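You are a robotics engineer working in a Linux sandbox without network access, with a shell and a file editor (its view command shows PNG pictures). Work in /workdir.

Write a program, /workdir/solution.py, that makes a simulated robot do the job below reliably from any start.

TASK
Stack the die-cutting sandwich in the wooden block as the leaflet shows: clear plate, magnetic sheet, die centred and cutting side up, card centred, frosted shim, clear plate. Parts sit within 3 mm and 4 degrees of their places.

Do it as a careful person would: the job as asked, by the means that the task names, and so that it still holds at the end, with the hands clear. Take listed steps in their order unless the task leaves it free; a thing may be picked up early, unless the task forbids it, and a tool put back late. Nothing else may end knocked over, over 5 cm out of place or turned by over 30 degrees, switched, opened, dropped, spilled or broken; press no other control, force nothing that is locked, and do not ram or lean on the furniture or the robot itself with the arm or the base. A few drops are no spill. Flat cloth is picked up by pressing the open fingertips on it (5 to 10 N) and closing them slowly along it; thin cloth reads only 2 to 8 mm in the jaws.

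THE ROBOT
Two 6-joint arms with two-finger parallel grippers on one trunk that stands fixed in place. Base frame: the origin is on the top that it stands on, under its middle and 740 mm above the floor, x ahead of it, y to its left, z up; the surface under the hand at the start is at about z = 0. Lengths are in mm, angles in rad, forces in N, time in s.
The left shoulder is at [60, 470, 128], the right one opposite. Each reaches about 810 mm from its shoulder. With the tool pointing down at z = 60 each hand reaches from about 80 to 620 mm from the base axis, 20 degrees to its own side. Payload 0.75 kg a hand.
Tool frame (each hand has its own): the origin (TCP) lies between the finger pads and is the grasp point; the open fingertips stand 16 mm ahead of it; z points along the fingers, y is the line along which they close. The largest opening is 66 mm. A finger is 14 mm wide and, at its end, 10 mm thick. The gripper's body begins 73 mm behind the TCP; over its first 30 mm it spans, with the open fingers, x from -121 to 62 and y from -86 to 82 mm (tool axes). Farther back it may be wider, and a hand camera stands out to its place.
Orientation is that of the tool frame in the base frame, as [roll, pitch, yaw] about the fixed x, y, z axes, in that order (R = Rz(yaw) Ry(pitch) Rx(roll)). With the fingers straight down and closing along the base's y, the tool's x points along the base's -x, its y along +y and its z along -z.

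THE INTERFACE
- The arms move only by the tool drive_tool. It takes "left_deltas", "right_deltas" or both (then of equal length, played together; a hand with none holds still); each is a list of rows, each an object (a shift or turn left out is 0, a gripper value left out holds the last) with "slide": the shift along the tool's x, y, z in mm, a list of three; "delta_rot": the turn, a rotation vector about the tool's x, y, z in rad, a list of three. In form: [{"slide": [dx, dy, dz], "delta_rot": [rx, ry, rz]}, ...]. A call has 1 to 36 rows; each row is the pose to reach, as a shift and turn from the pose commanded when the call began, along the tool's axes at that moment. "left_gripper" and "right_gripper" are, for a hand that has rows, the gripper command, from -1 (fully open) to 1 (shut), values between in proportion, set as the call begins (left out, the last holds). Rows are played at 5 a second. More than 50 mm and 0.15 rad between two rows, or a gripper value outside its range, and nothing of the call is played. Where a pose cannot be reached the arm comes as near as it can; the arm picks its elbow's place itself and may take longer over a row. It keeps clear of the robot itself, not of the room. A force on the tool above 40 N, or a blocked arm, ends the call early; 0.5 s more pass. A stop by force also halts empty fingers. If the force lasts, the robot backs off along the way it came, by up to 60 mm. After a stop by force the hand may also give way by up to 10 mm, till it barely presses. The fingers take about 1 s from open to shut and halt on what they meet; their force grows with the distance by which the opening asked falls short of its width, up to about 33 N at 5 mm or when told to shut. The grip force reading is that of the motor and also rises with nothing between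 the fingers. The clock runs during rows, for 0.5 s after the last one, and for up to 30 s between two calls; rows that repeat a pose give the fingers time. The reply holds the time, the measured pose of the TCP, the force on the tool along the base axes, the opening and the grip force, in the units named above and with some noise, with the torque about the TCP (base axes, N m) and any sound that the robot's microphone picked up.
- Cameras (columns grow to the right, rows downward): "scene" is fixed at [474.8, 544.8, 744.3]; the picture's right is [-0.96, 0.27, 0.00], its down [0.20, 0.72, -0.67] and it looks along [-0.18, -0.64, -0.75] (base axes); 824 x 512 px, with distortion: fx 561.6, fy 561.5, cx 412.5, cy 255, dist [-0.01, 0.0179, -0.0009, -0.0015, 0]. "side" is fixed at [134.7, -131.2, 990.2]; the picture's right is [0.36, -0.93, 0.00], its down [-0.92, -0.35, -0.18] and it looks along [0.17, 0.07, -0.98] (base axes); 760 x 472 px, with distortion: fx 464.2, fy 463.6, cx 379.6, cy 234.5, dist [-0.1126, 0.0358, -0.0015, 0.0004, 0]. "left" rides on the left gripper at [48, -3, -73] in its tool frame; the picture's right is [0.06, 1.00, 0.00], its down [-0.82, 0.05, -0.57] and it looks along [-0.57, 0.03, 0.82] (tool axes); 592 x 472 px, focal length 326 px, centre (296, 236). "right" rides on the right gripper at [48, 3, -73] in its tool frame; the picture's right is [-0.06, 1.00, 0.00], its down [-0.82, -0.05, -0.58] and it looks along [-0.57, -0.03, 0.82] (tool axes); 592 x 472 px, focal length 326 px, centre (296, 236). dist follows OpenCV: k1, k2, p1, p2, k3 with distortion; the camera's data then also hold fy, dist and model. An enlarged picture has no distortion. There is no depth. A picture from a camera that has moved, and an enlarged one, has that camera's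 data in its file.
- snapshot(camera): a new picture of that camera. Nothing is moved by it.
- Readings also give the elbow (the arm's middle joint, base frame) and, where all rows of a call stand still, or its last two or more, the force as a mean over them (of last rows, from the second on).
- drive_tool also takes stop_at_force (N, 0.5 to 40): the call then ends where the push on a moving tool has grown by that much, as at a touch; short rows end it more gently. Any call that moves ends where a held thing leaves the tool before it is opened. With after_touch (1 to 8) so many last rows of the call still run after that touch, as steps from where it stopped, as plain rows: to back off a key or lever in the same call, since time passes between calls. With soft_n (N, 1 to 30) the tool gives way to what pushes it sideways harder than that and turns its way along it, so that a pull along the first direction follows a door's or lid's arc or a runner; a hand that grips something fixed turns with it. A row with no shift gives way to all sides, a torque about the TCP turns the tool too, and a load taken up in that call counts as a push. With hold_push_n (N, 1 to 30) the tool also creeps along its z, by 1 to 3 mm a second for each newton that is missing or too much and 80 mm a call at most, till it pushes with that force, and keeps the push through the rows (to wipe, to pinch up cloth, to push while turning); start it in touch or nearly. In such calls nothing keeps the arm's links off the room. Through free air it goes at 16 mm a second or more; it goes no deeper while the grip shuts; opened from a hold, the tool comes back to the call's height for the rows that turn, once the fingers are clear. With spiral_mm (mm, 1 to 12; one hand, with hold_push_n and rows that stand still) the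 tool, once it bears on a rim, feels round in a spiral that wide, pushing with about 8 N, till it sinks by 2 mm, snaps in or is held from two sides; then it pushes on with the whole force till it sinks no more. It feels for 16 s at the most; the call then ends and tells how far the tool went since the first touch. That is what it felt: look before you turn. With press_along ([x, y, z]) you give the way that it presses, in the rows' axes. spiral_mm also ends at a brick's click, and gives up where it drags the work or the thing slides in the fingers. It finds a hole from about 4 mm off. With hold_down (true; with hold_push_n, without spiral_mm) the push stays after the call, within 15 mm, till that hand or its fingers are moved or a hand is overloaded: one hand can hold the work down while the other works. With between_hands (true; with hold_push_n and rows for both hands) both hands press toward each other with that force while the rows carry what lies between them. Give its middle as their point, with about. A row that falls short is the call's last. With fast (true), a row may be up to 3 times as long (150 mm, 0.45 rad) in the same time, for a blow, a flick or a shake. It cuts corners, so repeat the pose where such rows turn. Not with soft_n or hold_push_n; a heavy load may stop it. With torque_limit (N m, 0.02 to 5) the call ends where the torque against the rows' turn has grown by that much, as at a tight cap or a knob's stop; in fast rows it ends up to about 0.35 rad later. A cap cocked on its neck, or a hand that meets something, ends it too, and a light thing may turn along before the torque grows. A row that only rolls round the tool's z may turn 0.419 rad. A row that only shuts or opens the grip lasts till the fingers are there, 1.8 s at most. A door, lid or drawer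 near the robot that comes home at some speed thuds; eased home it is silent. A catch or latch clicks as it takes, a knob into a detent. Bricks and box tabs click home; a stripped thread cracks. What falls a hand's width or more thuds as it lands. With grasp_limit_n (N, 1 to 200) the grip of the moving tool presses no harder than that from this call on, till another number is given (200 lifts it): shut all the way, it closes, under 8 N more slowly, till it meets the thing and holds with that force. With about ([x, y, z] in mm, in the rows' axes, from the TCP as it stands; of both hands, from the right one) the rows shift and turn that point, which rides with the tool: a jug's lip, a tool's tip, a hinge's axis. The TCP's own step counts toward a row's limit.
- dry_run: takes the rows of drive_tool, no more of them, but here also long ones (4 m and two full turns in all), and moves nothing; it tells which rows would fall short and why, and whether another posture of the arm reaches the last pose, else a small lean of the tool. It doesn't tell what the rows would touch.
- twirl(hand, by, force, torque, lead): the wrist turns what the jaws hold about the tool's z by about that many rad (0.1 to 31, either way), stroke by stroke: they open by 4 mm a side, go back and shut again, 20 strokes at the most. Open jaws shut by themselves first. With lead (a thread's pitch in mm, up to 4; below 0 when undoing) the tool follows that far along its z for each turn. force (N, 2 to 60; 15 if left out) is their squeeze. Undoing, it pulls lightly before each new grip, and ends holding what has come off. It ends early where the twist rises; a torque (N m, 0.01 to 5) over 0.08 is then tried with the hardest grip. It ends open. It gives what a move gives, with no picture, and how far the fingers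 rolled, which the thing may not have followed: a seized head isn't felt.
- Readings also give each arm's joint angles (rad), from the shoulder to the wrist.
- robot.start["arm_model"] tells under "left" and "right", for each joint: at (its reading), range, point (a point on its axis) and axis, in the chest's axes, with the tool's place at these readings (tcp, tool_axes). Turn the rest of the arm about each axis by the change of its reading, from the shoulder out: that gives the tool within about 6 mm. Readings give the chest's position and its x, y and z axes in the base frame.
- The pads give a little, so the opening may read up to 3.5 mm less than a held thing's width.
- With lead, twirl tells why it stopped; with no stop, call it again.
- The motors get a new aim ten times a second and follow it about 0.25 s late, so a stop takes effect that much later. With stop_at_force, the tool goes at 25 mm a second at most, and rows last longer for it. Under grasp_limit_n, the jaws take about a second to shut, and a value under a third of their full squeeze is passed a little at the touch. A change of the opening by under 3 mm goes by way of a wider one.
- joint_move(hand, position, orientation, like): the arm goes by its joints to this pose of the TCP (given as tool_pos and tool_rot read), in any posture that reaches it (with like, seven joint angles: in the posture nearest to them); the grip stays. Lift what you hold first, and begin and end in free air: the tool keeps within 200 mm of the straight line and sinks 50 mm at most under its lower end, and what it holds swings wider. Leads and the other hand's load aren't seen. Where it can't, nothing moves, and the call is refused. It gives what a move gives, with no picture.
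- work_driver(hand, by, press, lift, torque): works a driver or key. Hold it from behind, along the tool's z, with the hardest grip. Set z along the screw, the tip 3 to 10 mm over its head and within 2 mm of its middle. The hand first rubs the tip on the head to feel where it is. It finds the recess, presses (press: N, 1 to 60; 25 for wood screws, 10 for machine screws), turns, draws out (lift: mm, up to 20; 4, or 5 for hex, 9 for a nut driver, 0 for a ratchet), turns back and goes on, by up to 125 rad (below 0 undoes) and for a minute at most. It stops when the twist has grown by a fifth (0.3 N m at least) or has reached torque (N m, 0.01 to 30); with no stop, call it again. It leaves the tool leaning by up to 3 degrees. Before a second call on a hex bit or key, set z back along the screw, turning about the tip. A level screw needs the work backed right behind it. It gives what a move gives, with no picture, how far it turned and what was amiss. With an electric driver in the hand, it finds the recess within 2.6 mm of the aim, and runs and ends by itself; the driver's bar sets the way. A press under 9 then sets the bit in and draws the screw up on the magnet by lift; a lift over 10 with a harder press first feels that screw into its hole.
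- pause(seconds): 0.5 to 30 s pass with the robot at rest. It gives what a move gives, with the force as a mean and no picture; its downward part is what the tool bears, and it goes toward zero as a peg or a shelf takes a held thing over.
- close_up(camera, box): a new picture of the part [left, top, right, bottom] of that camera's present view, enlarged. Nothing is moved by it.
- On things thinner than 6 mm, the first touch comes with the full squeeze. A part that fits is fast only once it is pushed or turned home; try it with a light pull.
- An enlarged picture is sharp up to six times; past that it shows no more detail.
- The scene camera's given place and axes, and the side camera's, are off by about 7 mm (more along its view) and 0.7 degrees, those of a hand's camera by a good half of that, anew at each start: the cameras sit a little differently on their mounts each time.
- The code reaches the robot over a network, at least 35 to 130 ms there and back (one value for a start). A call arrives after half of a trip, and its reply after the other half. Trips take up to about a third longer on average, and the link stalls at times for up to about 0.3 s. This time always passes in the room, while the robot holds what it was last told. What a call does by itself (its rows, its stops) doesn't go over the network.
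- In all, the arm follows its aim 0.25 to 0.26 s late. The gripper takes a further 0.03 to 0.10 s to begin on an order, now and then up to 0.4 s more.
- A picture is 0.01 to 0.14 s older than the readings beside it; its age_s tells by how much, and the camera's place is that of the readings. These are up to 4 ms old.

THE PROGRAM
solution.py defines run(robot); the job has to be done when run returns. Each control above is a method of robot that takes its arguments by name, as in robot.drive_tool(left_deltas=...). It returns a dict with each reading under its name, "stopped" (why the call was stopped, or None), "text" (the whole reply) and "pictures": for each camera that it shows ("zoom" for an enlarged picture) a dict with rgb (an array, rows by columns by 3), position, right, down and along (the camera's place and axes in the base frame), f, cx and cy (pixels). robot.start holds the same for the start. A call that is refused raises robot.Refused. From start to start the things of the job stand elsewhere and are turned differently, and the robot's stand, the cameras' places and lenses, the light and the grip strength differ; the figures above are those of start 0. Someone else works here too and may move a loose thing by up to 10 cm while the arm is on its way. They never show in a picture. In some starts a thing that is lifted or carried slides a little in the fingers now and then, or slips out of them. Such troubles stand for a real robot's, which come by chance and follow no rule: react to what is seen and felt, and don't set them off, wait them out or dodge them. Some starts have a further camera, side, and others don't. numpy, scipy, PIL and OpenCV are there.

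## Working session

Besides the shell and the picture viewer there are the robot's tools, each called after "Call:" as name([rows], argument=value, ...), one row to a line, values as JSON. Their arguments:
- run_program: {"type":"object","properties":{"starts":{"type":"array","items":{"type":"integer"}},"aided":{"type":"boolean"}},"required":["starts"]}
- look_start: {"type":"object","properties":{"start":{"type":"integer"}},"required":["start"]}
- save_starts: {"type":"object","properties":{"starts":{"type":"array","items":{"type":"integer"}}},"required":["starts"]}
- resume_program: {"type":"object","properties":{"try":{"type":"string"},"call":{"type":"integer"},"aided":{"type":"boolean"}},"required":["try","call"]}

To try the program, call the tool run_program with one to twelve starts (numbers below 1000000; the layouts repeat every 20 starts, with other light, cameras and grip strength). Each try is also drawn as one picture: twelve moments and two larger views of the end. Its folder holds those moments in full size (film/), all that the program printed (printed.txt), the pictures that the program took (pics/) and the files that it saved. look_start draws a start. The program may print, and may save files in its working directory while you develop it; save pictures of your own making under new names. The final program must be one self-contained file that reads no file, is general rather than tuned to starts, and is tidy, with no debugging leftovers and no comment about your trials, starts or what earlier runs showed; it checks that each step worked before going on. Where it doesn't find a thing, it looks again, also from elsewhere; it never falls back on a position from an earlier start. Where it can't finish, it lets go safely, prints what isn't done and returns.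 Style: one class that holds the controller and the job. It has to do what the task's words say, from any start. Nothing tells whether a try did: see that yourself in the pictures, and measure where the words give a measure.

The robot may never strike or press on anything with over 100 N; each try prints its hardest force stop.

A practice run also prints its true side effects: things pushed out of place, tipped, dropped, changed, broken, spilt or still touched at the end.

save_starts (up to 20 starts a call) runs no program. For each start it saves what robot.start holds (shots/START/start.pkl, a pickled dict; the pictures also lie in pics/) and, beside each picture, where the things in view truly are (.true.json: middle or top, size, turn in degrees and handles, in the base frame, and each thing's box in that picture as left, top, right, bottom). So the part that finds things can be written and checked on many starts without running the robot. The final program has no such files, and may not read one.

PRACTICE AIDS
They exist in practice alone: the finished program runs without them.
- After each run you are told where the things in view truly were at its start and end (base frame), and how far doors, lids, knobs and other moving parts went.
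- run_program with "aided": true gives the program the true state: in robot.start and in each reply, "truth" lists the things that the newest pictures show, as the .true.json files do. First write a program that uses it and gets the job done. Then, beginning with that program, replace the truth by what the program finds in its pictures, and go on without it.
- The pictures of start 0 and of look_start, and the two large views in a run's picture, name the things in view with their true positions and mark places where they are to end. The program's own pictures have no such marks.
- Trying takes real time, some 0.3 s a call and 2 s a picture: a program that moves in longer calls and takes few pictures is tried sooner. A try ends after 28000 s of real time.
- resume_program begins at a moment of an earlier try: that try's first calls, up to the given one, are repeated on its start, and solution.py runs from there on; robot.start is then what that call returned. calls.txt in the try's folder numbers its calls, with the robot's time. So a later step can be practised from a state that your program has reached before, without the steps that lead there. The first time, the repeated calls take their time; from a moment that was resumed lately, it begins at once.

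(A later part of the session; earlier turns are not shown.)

View /workdir/tmp/scene_0.png

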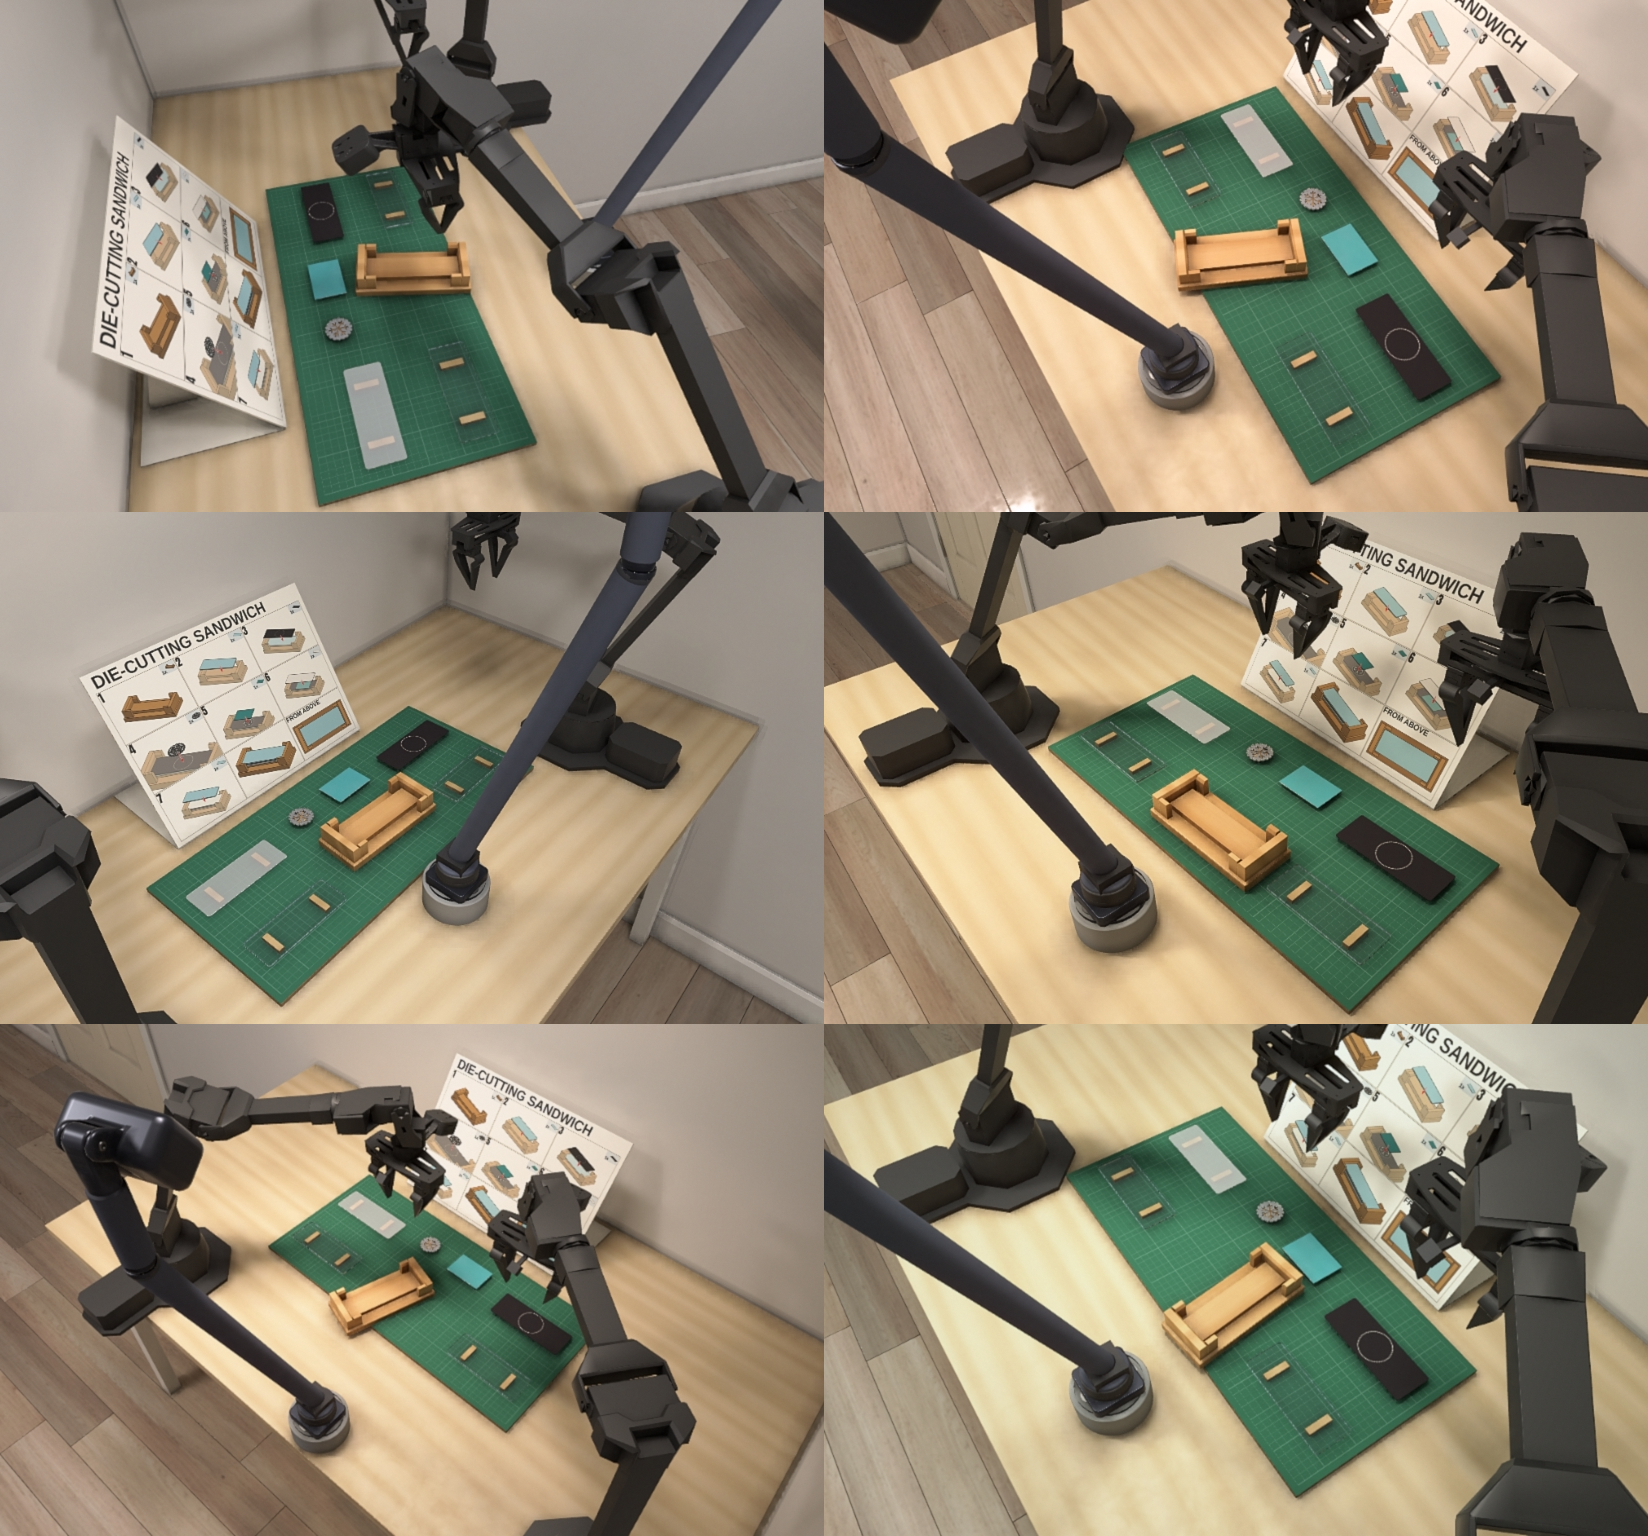

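View /workdir/tmp/scene_6.png

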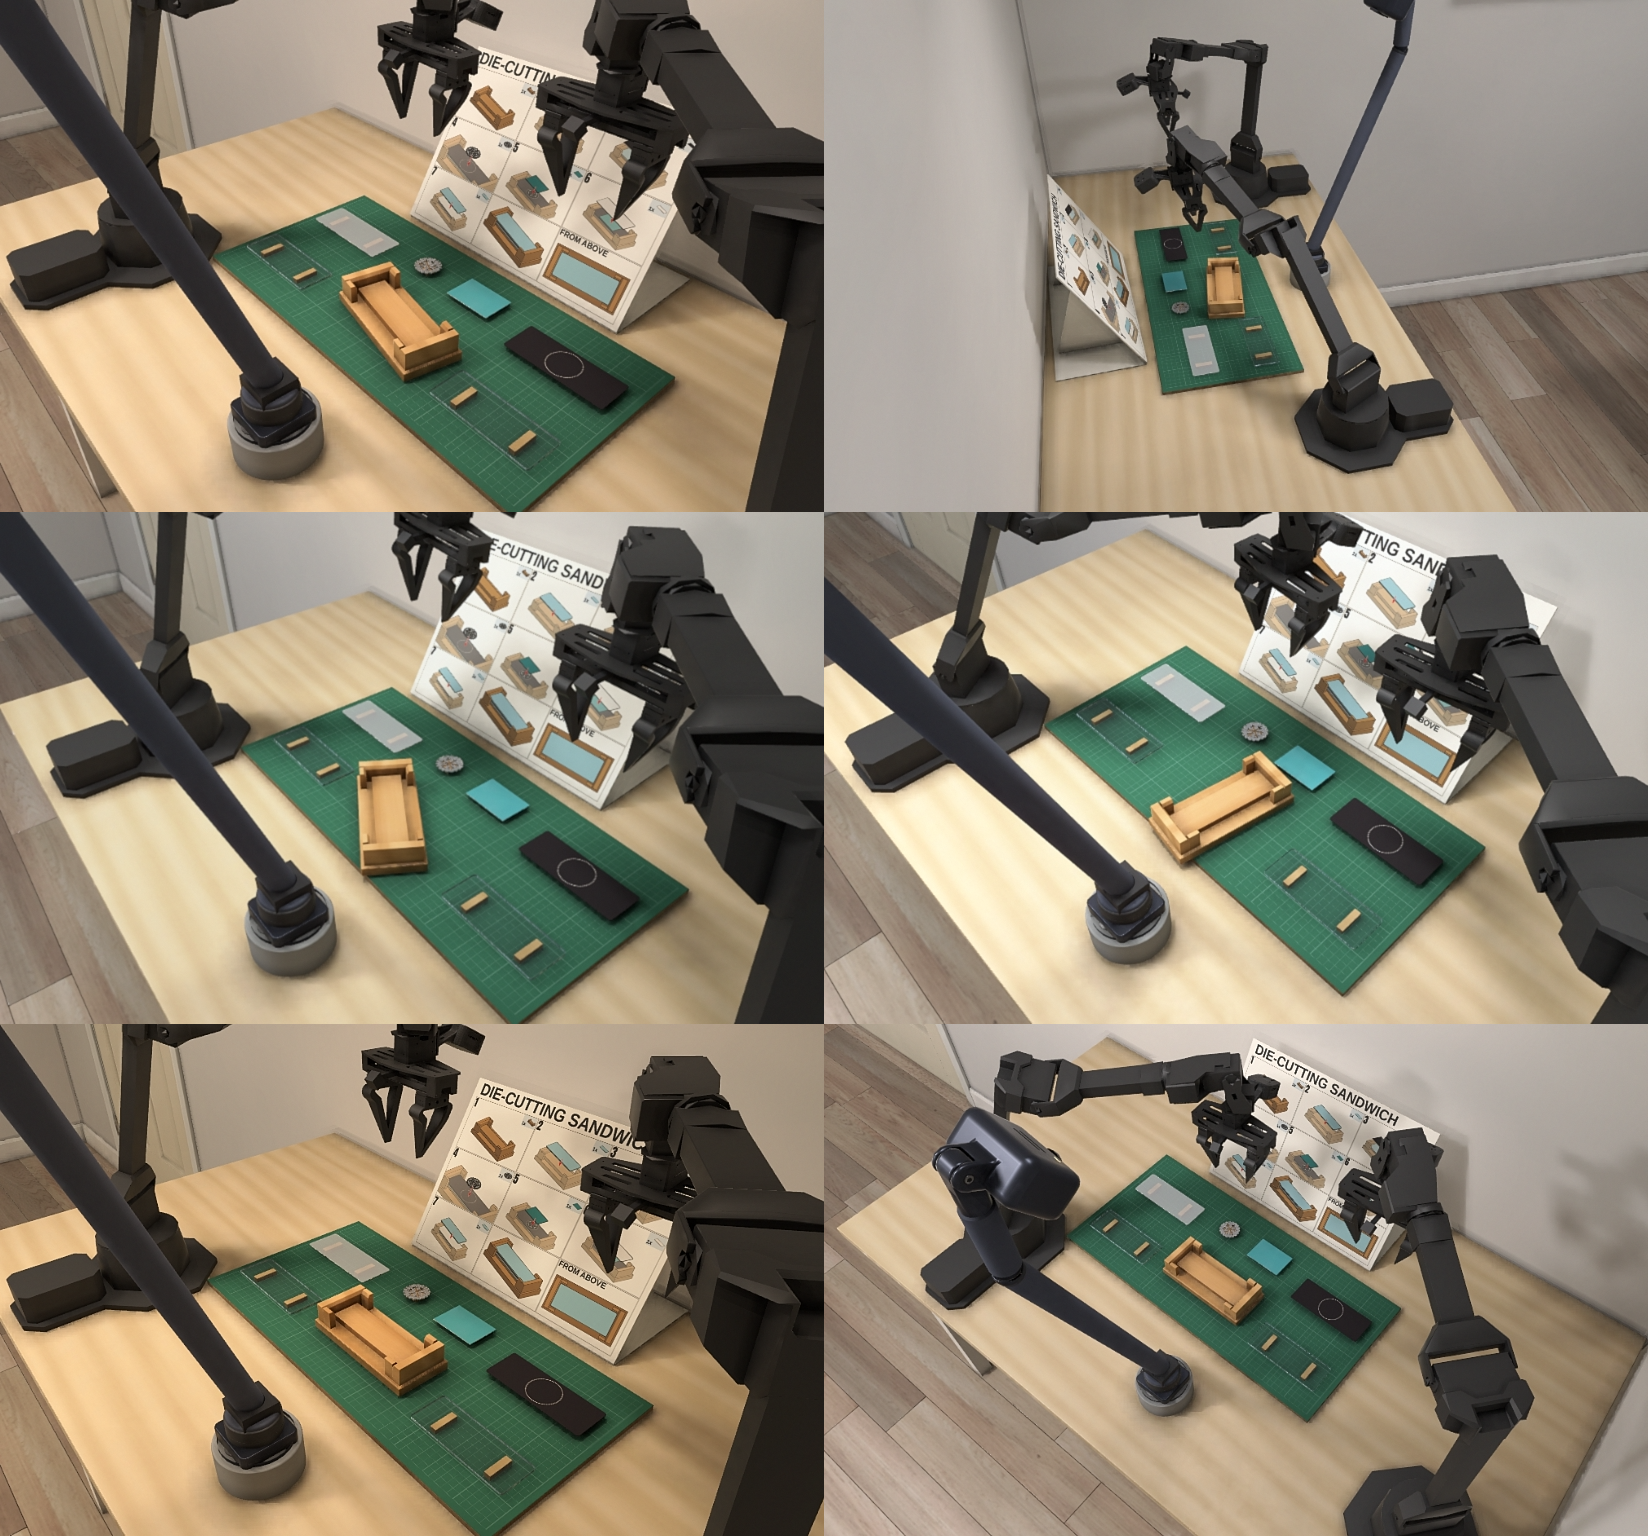

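```bash
cd /workdir; cat > solution.py <<'EOF'
import numpy as np, cv2, pickle
from scipy.spatial.transform import Rotation as Rot

def pose(r,h): return np.array(r[h+'_tool_pos']), Rot.from_euler('xyz', r[h+'_tool_rot']).as_matrix()
def down(yaw, pitch=0):
    return Rot.from_euler('z',yaw).as_matrix()@np.diag([-1.,1,-1])@Rot.from_euler('y',pitch).as_matrix()
def run(robot):
    st=robot.start
    cmd={h:pose(st,h) for h in ('left','right')}
    def go(h,p,R,**kw):
        p0,R0=cmd[h]
        d=R0.T@(np.array(p,float)-p0); w=Rot.from_matrix(R0.T@R).as_rotvec()
        n=int(max(np.linalg.norm(d)/30,np.linalg.norm(w)/0.12,1))+1
        rows=[dict(slide=list(d*k/n),delta_rot=list(w*k/n)) for k in range(1,n+1)]
        rows+= [rows[-1]]*2
        r=robot.drive_tool(**{h+'_deltas':rows},**kw)
        cmd[h]=(np.array(p,float),R)
        print(h,'cmd',p,'got',r[h+'_tool_pos'],r[h+'_tool_rot'],r['stopped'],list(r['pictures']))
        return r
    r=go('right',[250,-380,300],down(0))
    print(r['text'])
    print(r.keys())
    r=go('left',[250,400,300],down(0))
    def zoom(cam,name,m=15):
        s=robot.snapshot(camera=cam)
        import json
        for t in s['truth']:
            if t['name']==name:
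                b=t['box']
                z=robot.close_up(camera=cam,box=[max(0,b[0]-m),max(0,b[1]-m),b[2]+m,b[3]+m])
                print(cam,name,b,{k:(v.shape if k=='rgb' else v) for k,v in z['pictures']['zoom'].items()})
                return
    s=robot.snapshot(camera='scene')
    print(s['text'], s.keys(), s.get('truth'))
    for n in ['sandwich leaflet','lay-up block','snowflake die','card panel','narrow magnetic sheet','narrow cutting plate','narrow frosted shim']:
        zoom('scene',n)
    for n in ['sandwich leaflet','lay-up block','snowflake die']:
        zoom('side',n)
EOF
```

```text
(no output)
```

Call:
run_program(starts=[10], aided=true)

```text
start 10: the program crashed; ended at 6 s after 5 calls; force stops 0; side effects: none; picture: runs/002_start10/film.png
truly, at the start (base frame, mm): lay-up block middle [225.0, 70.0, 31.0], turned -90.0 degrees; narrow cutting plate middle [195.0, 280.0, 19.0], turned -90.0 degrees; narrow magnetic sheet middle [325.0, -140.0, 18.0], turned -90.0 degrees; snowflake die middle [345.0, 130.0, 18.0], turned -90.0 degrees; card panel middle [345.0, 25.0, 18.0], turned -90.0 degrees; narrow frosted shim middle [325.0, 280.0, 18.0], turned -90.0 degrees; narrow cutting plate middle [195.0, -140.0, 19.0], turned -90.0 degrees; green project board middle [270.0, 70.0, 9.0], turned -90.0 degrees; sandwich leaflet middle [544.0, 53.0, 133.0], turned -89.0 degrees
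truly, at the end (base frame, mm): lay-up block middle [225.0, 70.0, 31.0], turned -90.0 degrees; narrow cutting plate middle [195.0, 280.0, 19.0], turned -90.0 degrees; narrow magnetic sheet middle [325.0, -140.0, 18.0], turned -90.0 degrees; snowflake die middle [345.0, 130.0, 18.0], turned -90.0 degrees; card panel middle [345.0, 25.0, 18.0], turned -90.0 degrees; narrow frosted shim middle [325.0, 280.0, 18.0], turned -90.0 degrees; narrow cutting plate middle [195.0, -140.0, 19.0], turned -90.0 degrees; green project board middle [270.0, 70.0, 9.0], turned -90.0 degrees
_finger_gap: 66.0
right_gripper_force: 0.1
right_joint angles: [0.442, -0.461, 0.0, 1.773, 0.007, 1.826, 0.442]
right_elbow: [-11.0, -502.6, 425.9]
right joints allow a turn about the tool's z of: [2.618, -3.491]
chest position: [0.3, -0.0, 128.0]
chest axes: [[1.0, 0.0, 0.0], [0.0, 1.0, 0.0], [0.0, 0.0, 1.0]]
dict_keys(['stopped', 'text', 'time_s', 'left_tool_pos', 'left_tool_rot', 'left_force', 'left_mean force', 'left_ft_torque', 'left_finger_gap', 'left_gripper_force', 'left_joint angles', 'left_elbow', 'right_tool_pos', 'right_tool_rot', 'right_force', 'right_mean force', 'right_ft_torque', 'right_finger_gap', 'right_gripper_force', 'right_joint angles', 'right_elbow', "right joints allow a turn about the tool's z of", 'chest position', 'chest axes', 'truth', 'pictures'])
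left cmd [250, 400, 300] got [250.3, 399.7, 301.0] [-3.131, 0.007, -3.14] None []
taken dict_keys(['stopped', 'text', 'taken', 'truth', 'pictures']) [{'name': 'lay-up block', 'centre': [225.0, 70.0, 31.0], 'size': [190.0, 84.0, 43.0], 'yaw': -90.0, 'tilt': 0, 'foot_top_z': [9.0, 52.0]}, {'name': 'narrow cutting plate', 'centre': [195.0, 280.0, 19.0], 'size': [152.0, 56.0, 3.0], 'yaw': -90.0, 'tilt': 0, 'foot_top_z': [17.0, 20.0]}, {'name': 'narrow magnetic sheet', 'centre': [325.0, -140.0, 18.0], 'size': [152.0, 56.0, 1.0], 'yaw': -90.0, 'tilt': 0, 'foot_top_z': [17.0, 18.0]}, {'name': 'snowflake die', 'centre': [345.0, 130.0, 18.0], 'size': [42.0, 42.0, 2.0], 'yaw': -90.0, 'tilt': 0, 'foot_top_z': [17.0, 19.0]}, {'name': 'card panel', 'centre': [345.0, 25.0, 18.0], 'size': [76.0, 52.0, 1.0], 'yaw': -90.0, 'tilt': 0, 'foot_top_z': [17.0, 18.0]}, {'name': 'narrow frosted shim', 'centre': [325.0, 280.0, 18.0], 'size': [152.0, 56.0, 1.0], 'yaw': -90.0, 'tilt': 0, 'foot_top_z': [17.0, 18.0]}, {'name': 'narrow cutting plate', 'centre': [195.0, -140.0, 19.0], 'size': [152.0, 56.0, 3.0], 'yaw': -90.0, 'tilt': 0, 'foot_top_z': [17.0, 20.0]}, {'name': 'green project board', 'centre': [270.0, 70.0, 9.0], 'size': [620.0, 300.0, 17.0], 'yaw': -90.0, 'tilt': 0, 'foot_top_z': [0.0, 17.0]}]
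Traceback (most recent call last):
  File "solution.py", line 36, in run
    zoom('scene',n)
    ~~~~^^^^^^^^^^^
  File "solution.py", line 29, in zoom
    b=t['box']
      ~^^^^^^^
KeyError: 'box'
```

```bash
cd /workdir; cat > solution.py <<'EOF'
import numpy as np, cv2, pickle
from scipy.spatial.transform import Rotation as Rot

def pose(r,h): return np.array(r[h+'_tool_pos']), Rot.from_euler('xyz', r[h+'_tool_rot']).as_matrix()
def down(yaw, pitch=0):
    return Rot.from_euler('z',yaw).as_matrix()@np.diag([-1.,1,-1])@Rot.from_euler('y',pitch).as_matrix()
def proj(c,P):
    P=np.atleast_2d(P)-c['position']
    z=P@c['along']
    return np.c_[P@c['right']/z*c['f']+c['cx'],P@c['down']/z*c['f']+c['cy']]
def run(robot):
    st=robot.start
    cmd={h:pose(st,h) for h in ('left','right')}
    def go(h,p,R,**kw):
        p0,R0=cmd[h]
        d=R0.T@(np.array(p,float)-p0); w=Rot.from_matrix(R0.T@R).as_rotvec()
        n=int(max(np.linalg.norm(d)/30,np.linalg.norm(w)/0.12,1))+1
        rows=[dict(slide=list(d*k/n),delta_rot=list(w*k/n)) for k in range(1,n+1)]
        rows+= [rows[-1]]*2
        r=robot.drive_tool(**{h+'_deltas':rows},**kw)
        cmd[h]=(np.array(p,float),R)
        print(h,'cmd',p,'got',r[h+'_tool_pos'],r[h+'_tool_rot'],r['stopped'],list(r['pictures']))
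        return r
    r=go('right',[250,-430,300],down(0))
    r=go('left',[250,400,300],down(0))
    T={t['name']:t for t in st['truth']}
    def zoom(cam,name,m=10):
        c=st['pictures'][cam]
        t=T[name]; a=np.radians(t['yaw']); R=Rot.from_euler('z',a).as_matrix()
        P=np.array([[x,y,z] for x in(-.5,.5) for y in (-.5,.5) for z in (-.5,.5)])*t['size']@R.T+t['centre']
        uv=proj(c,P); H,W=c['rgb'].shape[:2]
        b=[max(0,uv[:,0].min()-m),max(0,uv[:,1].min()-m),min(W,uv[:,0].max()+m),min(H,uv[:,1].max()+m)]
        z=robot.close_up(camera=cam,box=[int(x) for x in b])
        print(cam,name,b,{k:(v.shape if k=='rgb' else v) for k,v in z['pictures']['zoom'].items()})
    for n in ['sandwich leaflet','lay-up block','snowflake die','card panel','narrow magnetic sheet','narrow cutting plate','narrow frosted shim']:
        zoom('scene',n)
    for n in ['sandwich leaflet','lay-up block','snowflake die']:
        zoom('side',n)
    r=go('left',[280,130,150],down(0))
    robot.snapshot(camera='left')
    r=go('left',[345,130,60],down(0))
    robot.snapshot(camera='left')
    r=go('left',[225,70,120],down(np.pi/2))
    robot.snapshot(camera='left')
    r=go('left',[195,280,120],down(np.pi/2))
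    r=go('left',[195,280,50],down(np.pi/2))
    robot.snapshot(camera='left')
    robot.close_up(camera='scene',box=[200,150,380,320])
EOF
```

```text
(no output)
```

Call:
run_program(starts=[10], aided=true)

```text
start 10: the program ran to its end; ended at 21 s after 22 calls; force stops 0; side effects: none; picture: runs/003_start10/film.png
truly, at the start (base frame, mm): lay-up block middle [225.0, 70.0, 31.0], turned -90.0 degrees; narrow cutting plate middle [195.0, 280.0, 19.0], turned -90.0 degrees; narrow magnetic sheet middle [325.0, -140.0, 18.0], turned -90.0 degrees; snowflake die middle [345.0, 130.0, 18.0], turned -90.0 degrees; card panel middle [345.0, 25.0, 18.0], turned -90.0 degrees; narrow frosted shim middle [325.0, 280.0, 18.0], turned -90.0 degrees; narrow cutting plate middle [195.0, -140.0, 19.0], turned -90.0 degrees; green project board middle [270.0, 70.0, 9.0], turned -90.0 degrees; sandwich leaflet middle [544.0, 53.0, 133.0], turned -89.0 degrees
truly, at the end (base frame, mm): lay-up block middle [225.0, 70.0, 31.0], turned -90.0 degrees; narrow cutting plate middle [195.0, 280.0, 19.0], turned -90.0 degrees; narrow magnetic sheet middle [325.0, -140.0, 18.0], turned -90.0 degrees; snowflake die middle [345.0, 130.0, 18.0], turned -90.0 degrees; card panel middle [345.0, 25.0, 18.0], turned -90.0 degrees; narrow frosted shim middle [325.0, 280.0, 18.0], turned -90.0 degrees; narrow cutting plate middle [195.0, -140.0, 19.0], turned -90.0 degrees; green project board middle [270.0, 70.0, 9.0], turned -90.0 degrees; black project board middle [335.0, 400.0, -225.0], turned -90.0 degrees; sandwich leaflet middle [544.0, 53.0, 133.0], turned -89.0 degrees
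8, 'cx': -276.8, 'cy': -304.5, 'age_s': 0.035, 'rgb': (511, 824, 3)}
scene narrow cutting plate [np.float64(409.2127210681959), np.float64(362.16870095364743), np.float64(557.9328886211166), np.float64(485.88138953998816)] {'position': array([-210. , -501.7,  610.5]), 'right': array([ 0.7667, -0.642 ,  0.    ]), 'down': array([-0.3595, -0.4293, -0.8285]), 'along': array([ 0.5319,  0.6352, -0.56  ]), 'f': 2797.7, 'cx': 119.3, 'cy': -443.0, 'age_s': 0.032, 'rgb': (511, 824, 3)}
scene narrow frosted shim [np.float64(306.8987303747907), np.float64(198.88569855040703), np.float64(409.0862431752892), np.float64(268.9158446163105)] {'position': array([-210. , -501.7,  610.5]), 'right': array([ 0.7667, -0.642 ,  0.    ]), 'down': array([-0.3595, -0.4293, -0.8285]), 'along': array([ 0.5319,  0.6352, -0.56  ]), 'f': 4934.2, 'cx': 812.9, 'cy': 415.7, 'age_s': 0.029, 'rgb': (511, 824, 3)}
side sandwich leaflet [np.float64(229.6688684371811), np.float64(159.8058766525839), np.float64(354.6146367508245), np.float64(289.40308052826305)] {'position': array([-630.5, 1782.7,  998.7]), 'right': array([-0.9039, -0.4277,  0.    ]), 'down': array([-0.1746,  0.3691, -0.9128]), 'along': array([ 0.3904, -0.8251, -0.4083]), 'f': 2076.7, 'cx': 699.5, 'cy': 274.0, 'age_s': 0.035, 'rgb': (473, 760, 3)}
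side lay-up block [np.float64(336.34716850338816), np.float64(234.79903731210715), np.float64(399.5441988849038), np.float64(290.47490435709403)] {'position': array([-630.5, 1782.7,  998.7]), 'right': array([-0.9039, -0.4277,  0.    ]), 'down': array([-0.1746,  0.3691, -0.9128]), 'along': array([ 0.3904, -0.8251, -0.4083]), 'f': 4854.3, 'cx': 482.2, 'cy': 4.3, 'age_s': 0.032, 'rgb': (473, 760, 3)}
side snowflake die [np.float64(314.7757740694292), np.float64(251.7640874990642), np.float64(350.24215286851245), np.float64(279.12402763827566)] {'position': array([-630.5, 1782.7,  998.7]), 'right': array([-0.9039, -0.4277,  0.    ]), 'down': array([-0.1746,  0.3691, -0.9128]), 'along': array([ 0.3904, -0.8251, -0.4083]), 'f': 8514.6, 'cx': 1083.7, 'cy': -215.3, 'age_s': 0.039, 'rgb': (473, 760, 3)}
left cmd [280, 130, 150] got [279.3, 134.5, 149.6] [3.138, 0.0, 3.14] None []
left cmd [345, 130, 60] got [341.3, 132.6, 61.2] [3.138, 0.0, 3.14] None []
left cmd [225, 70, 120] got [225.1, 73.5, 111.2] [3.14, 0.023, -1.574] None []
left cmd [195, 280, 120] got [195.9, 276.2, 122.6] [-3.129, -0.009, -1.575] None []
left cmd [195, 280, 50] got [196.2, 276.9, 52.7] [-3.128, -0.014, -1.574] None []
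```

```bash
cd /workdir; ls runs/003_start10 runs/003_start10/*/; cat runs/003_start10/calls.txt | cut -c1-200
```

```text
runs/003_start10:
calls.txt
film
film.png
pics
printed.txt
solution.py

runs/003_start10/film/:
00_0s.png
01_0s.png
02_6s.png
03_6s.png
04_6s.png
05_12s.png
06_12s.png
07_19s.png
08_19s.png
09_19s.png
10_21s.png
11_21s.png

runs/003_start10/pics/:
000_left.json
000_left.png
000_right.json
000_right.png
000_scene.json
000_scene.png
000_side.json
000_side.png
004_zoom.json
004_zoom.png
005_zoom.json
005_zoom.png
006_zoom.json
006_zoom.png
007_zoom.json
007_zoom.png
008_zoom.json
008_zoom.png
009_zoom.json
009_zoom.png
010_zoom.json
010_zoom.png
011_zoom.json
011_zoom.png
012_zoom.json
012_zoom.png
013_zoom.json
013_zoom.png
015_left.json
015_left.png
018_left.json
018_left.png
020_left.json
020_left.png
024_left.json
024_left.png
025_zoom.json
025_zoom.png
1 2.8 s drive_tool
2 5.8 s drive_tool
3 6.0 s close_up
4 6.1 s close_up
5 6.2 s close_up
6 6.4 s close_up
7 6.5 s close_up
8 6.6 s close_up
9 6.8 s close_up
10 6.9 s close_up
11 7.0 s close_up
12 7.2 s close_up
13 10.4 s drive_tool
14 10.5 s snapshot
15 12.3 s drive_tool
16 12.4 s snapshot
17 16.3 s drive_tool
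18 16.4 s snapshot
19 19.0 s drive_tool
20 20.6 s drive_tool
21 20.8 s snapshot
22 20.9 s close_up
```

View /workdir/runs/003_start10/film.png

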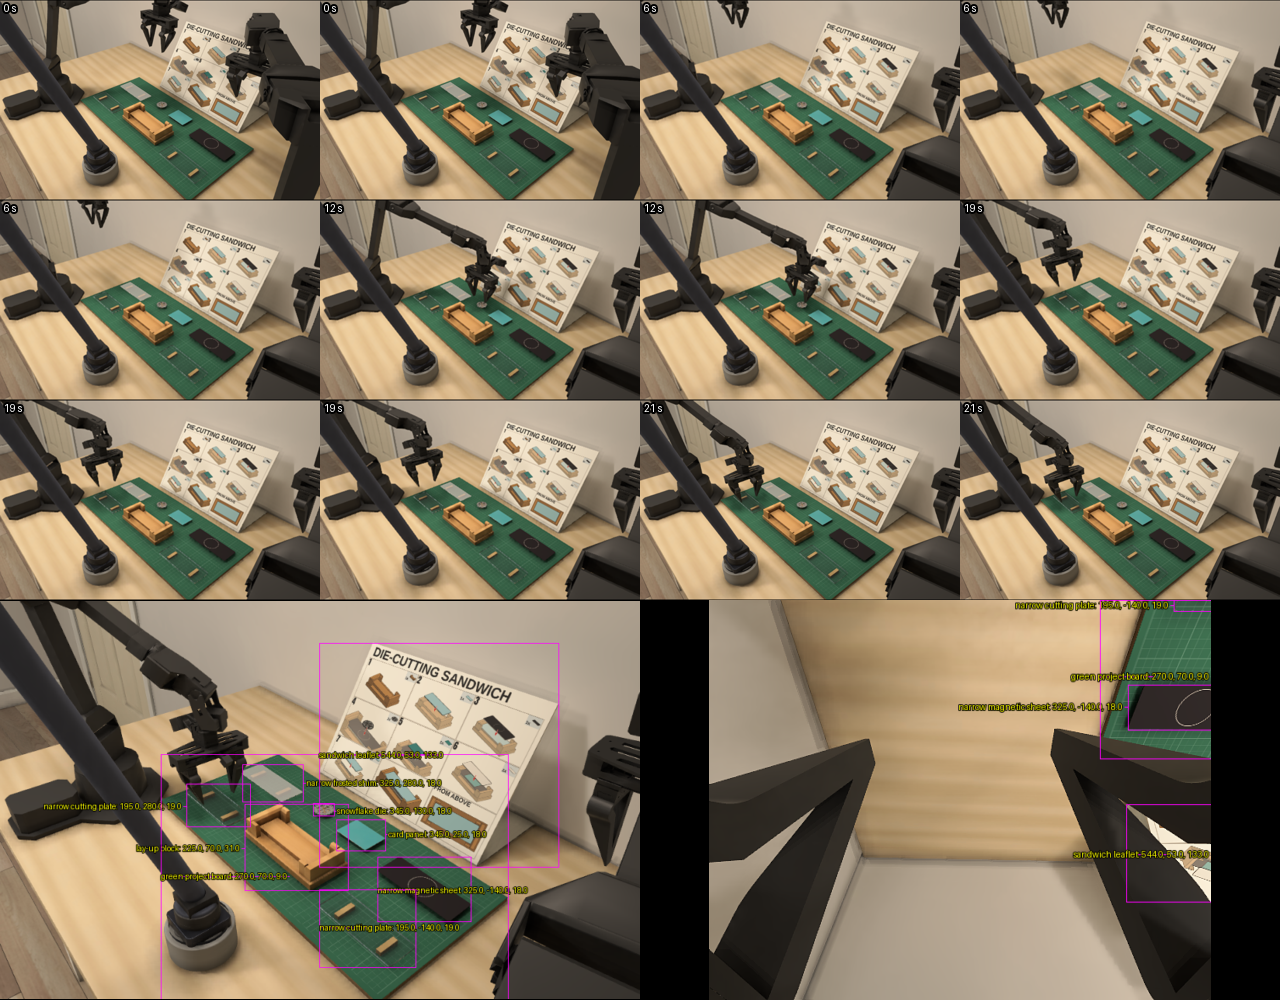

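```bash
cd /workdir; cat > mont.py <<'EOF'
import sys, cv2, numpy as np
def mont(files, out, cols=2, w=None):
    ims=[cv2.imread(f) if isinstance(f,str) else f for f in files]
    if w: ims=[cv2.resize(i,(w,int(i.shape[0]*w/i.shape[1])),interpolation=cv2.INTER_AREA) for i in ims]
    H=max(i.shape[0] for i in ims); W=max(i.shape[1] for i in ims)
    rows=(len(ims)+cols-1)//cols
    M=np.zeros((rows*H,cols*W,3),np.uint8)
    for k,i in enumerate(ims):
        i=i.copy()
        if isinstance(files[k],str): cv2.putText(i,files[k].split('/')[-1][:-4],(4,14),0,0.5,(0,255,255),1)
        M[k//cols*H:k//cols*H+i.shape[0],k%cols*W:k%cols*W+i.shape[1]]=i
    cv2.imwrite(out,M)
if __name__=='__main__':
    mont(sys.argv[4:],sys.argv[1],int(sys.argv[2]),int(sys.argv[3]) or None)
EOF
P=runs/003_start10/pics; python3 mont.py tmp/a.png 2 0 $P/004_zoom.png $P/005_zoom.png $P/006_zoom.png $P/007_zoom.png $P/008_zoom.png $P/009_zoom.png;  python3 mont.py tmp/b.png 2 0 $P/015_left.png $P/018_left.png $P/020_left.png $P/024_left.png
```

```text
(no output)
```

View /workdir/tmp/a.png

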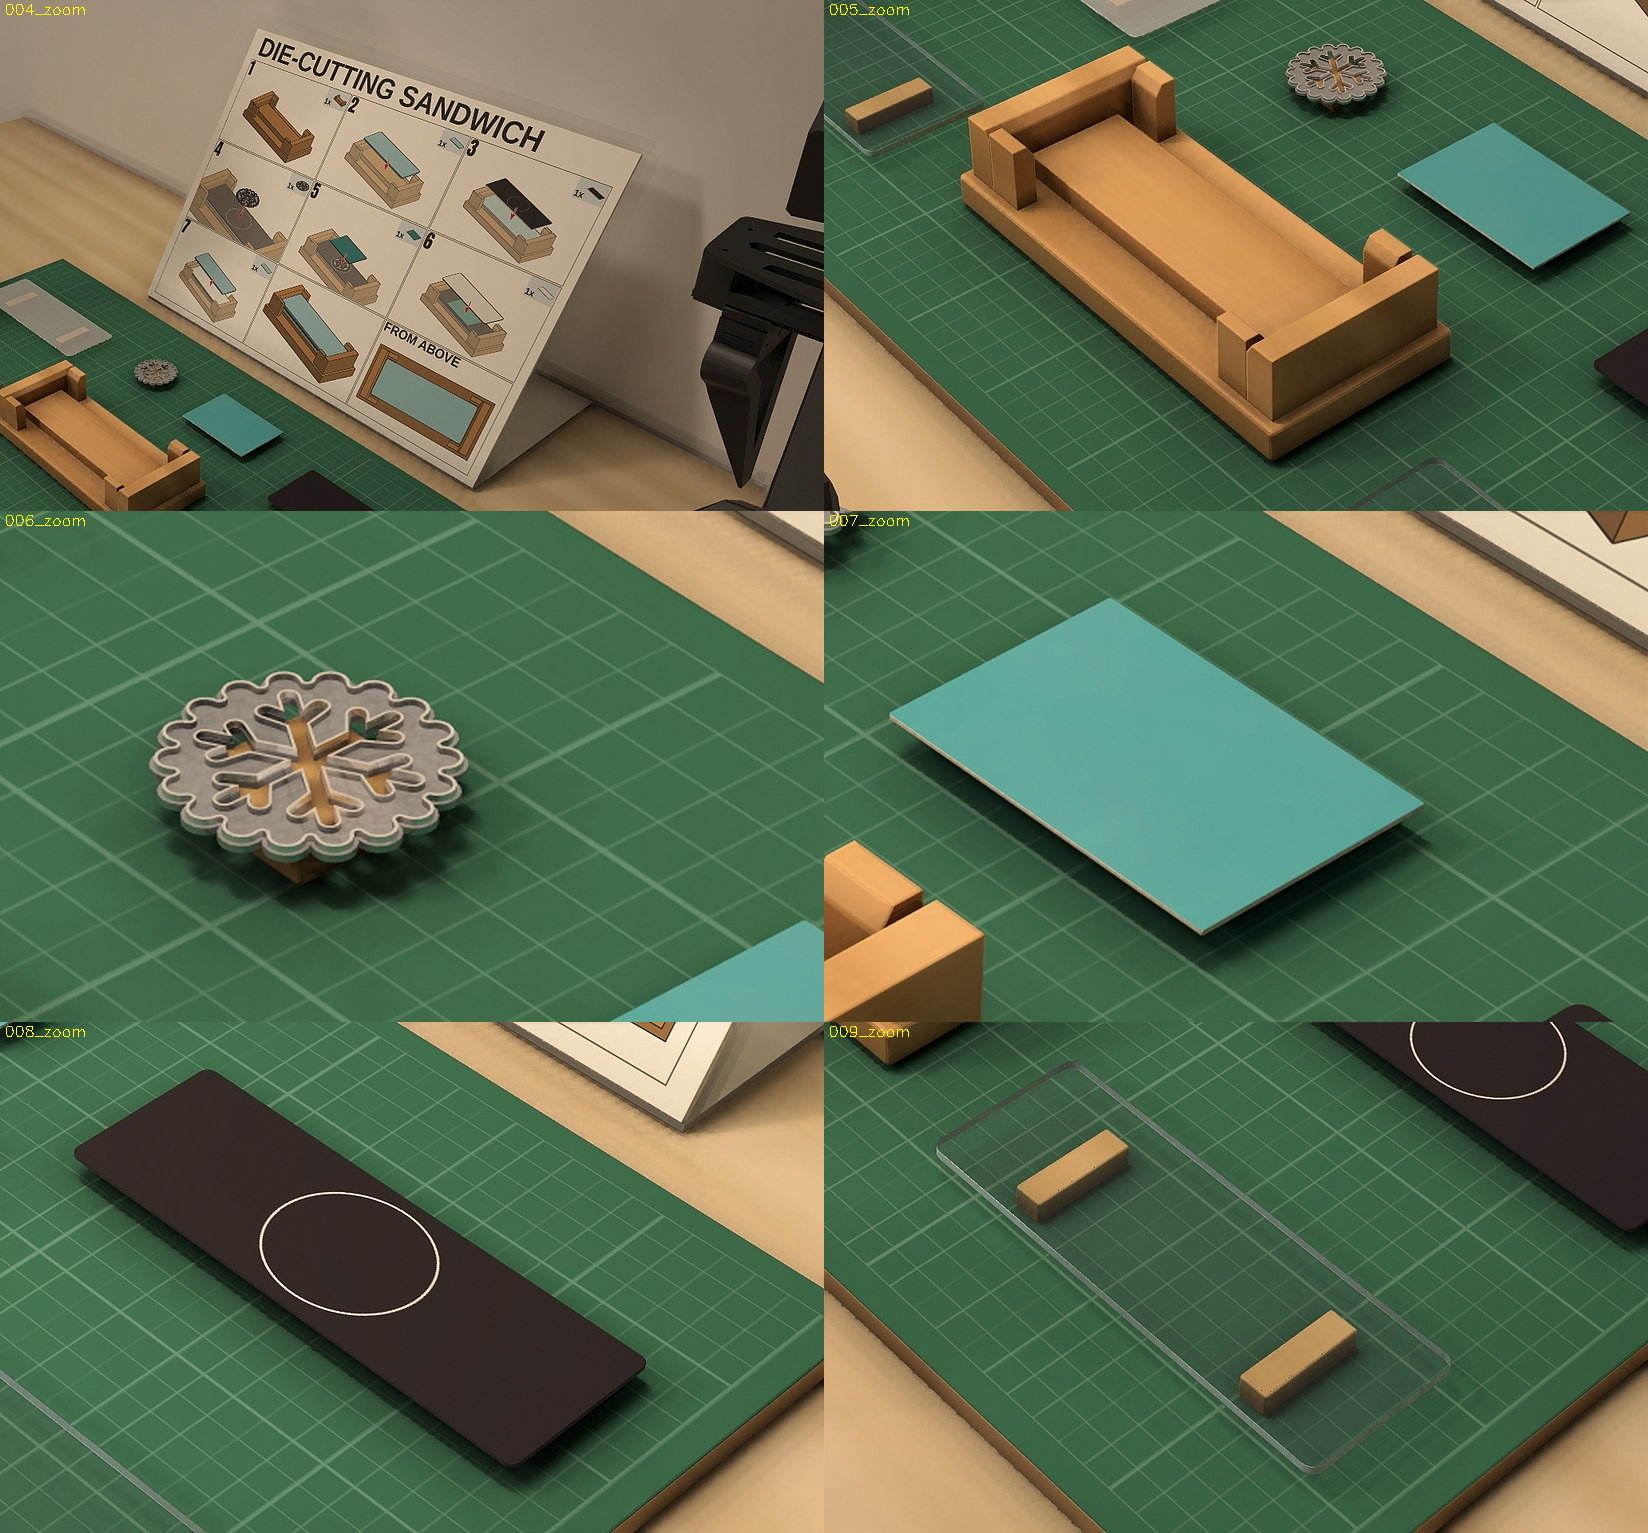

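View /workdir/tmp/b.png

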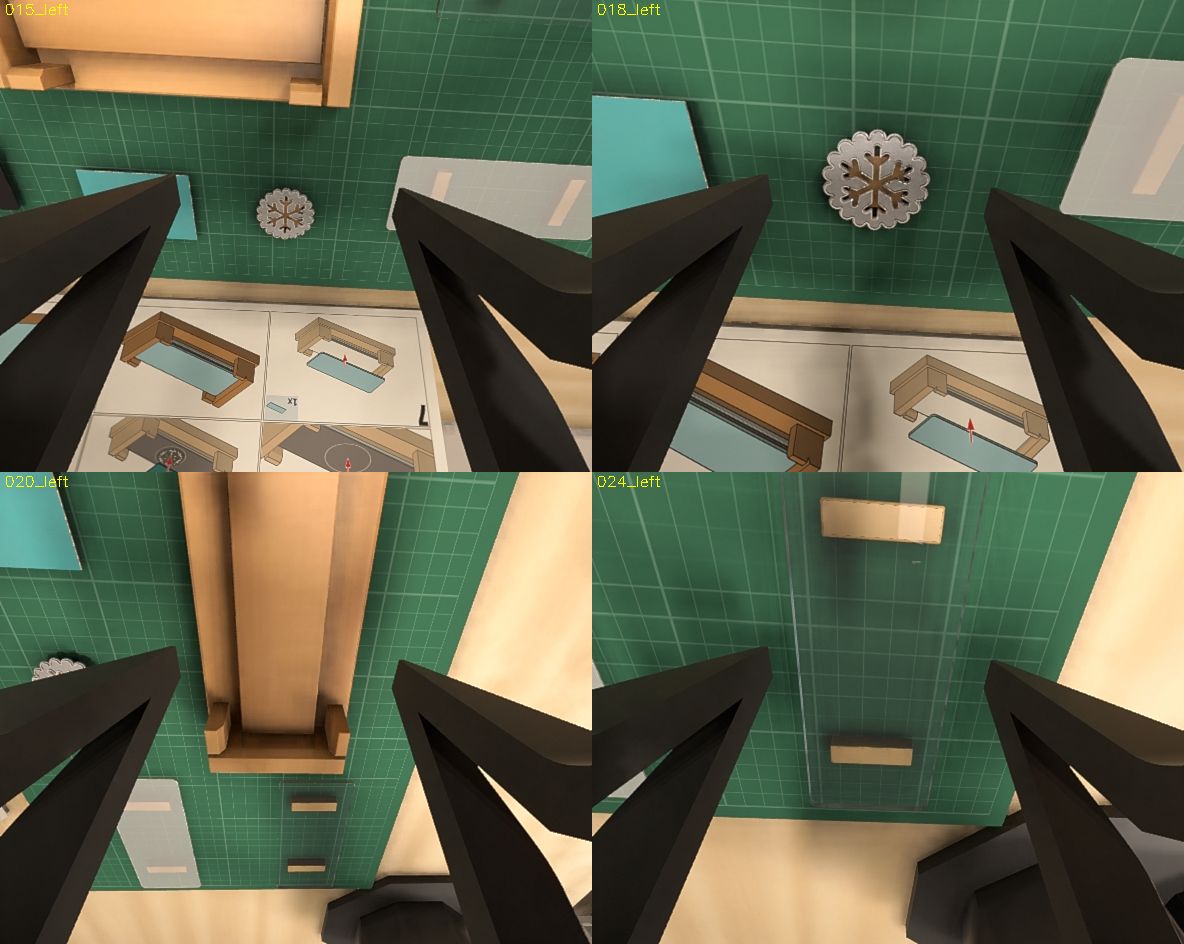

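```bash
cd /workdir; cat > lib.py <<'EOF'
import json, cv2, numpy as np, pickle
from scipy.spatial.transform import Rotation as Rot
def load(path):
    c=json.load(open(path+'.json'))
    for k in ('position','right','down','along','dist'):
        if k in c: c[k]=np.array(c[k],float)
    c['rgb']=cv2.imread(path+'.png')[:,:,::-1].copy()
    return c
def proj(c,P):
    P=np.asarray(P,float)-c['position']
    z=P@c['along']; x=P@c['right']/z; y=P@c['down']/z
    if 'dist' in c:
        k1,k2,p1,p2,k3=c['dist']; r2=x*x+y*y; s=1+r2*(k1+r2*(k2+r2*k3))
        x,y=x*s+2*p1*x*y+p2*(r2+2*x*x), y*s+p1*(r2+2*y*y)+2*p2*x*y
    return np.stack([x*c['f']+c['cx'],y*c.get('fy',c['f'])+c['cy']],-1)
def rect(c,x0,x1,y0,y1,z,s=2):
    X,Y=np.meshgrid(np.arange(x1,x0,-1/s),np.arange(y1,y0,-1/s),indexing='ij')
    uv=proj(c,np.stack([X,Y,np.full_like(X,z)],-1)).astype(np.float32)
    return cv2.remap(c['rgb'],uv[...,0],uv[...,1],cv2.INTER_LINEAR)
def save(p,rgb): cv2.imwrite(p,np.ascontiguousarray(rgb[:,:,::-1]))
EOF
python3 -c "
from lib import *
c=load('shots/18/pics/000_scene')
a=rect(c,90,450,-270,410,9,2)
c=load('runs/003_start10/pics/009_zoom')
b=rect(c,100,280,-270,70,9,4)
save('tmp/a.png',np.vstack([a,b]))
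"
```

```text
(no output)
```

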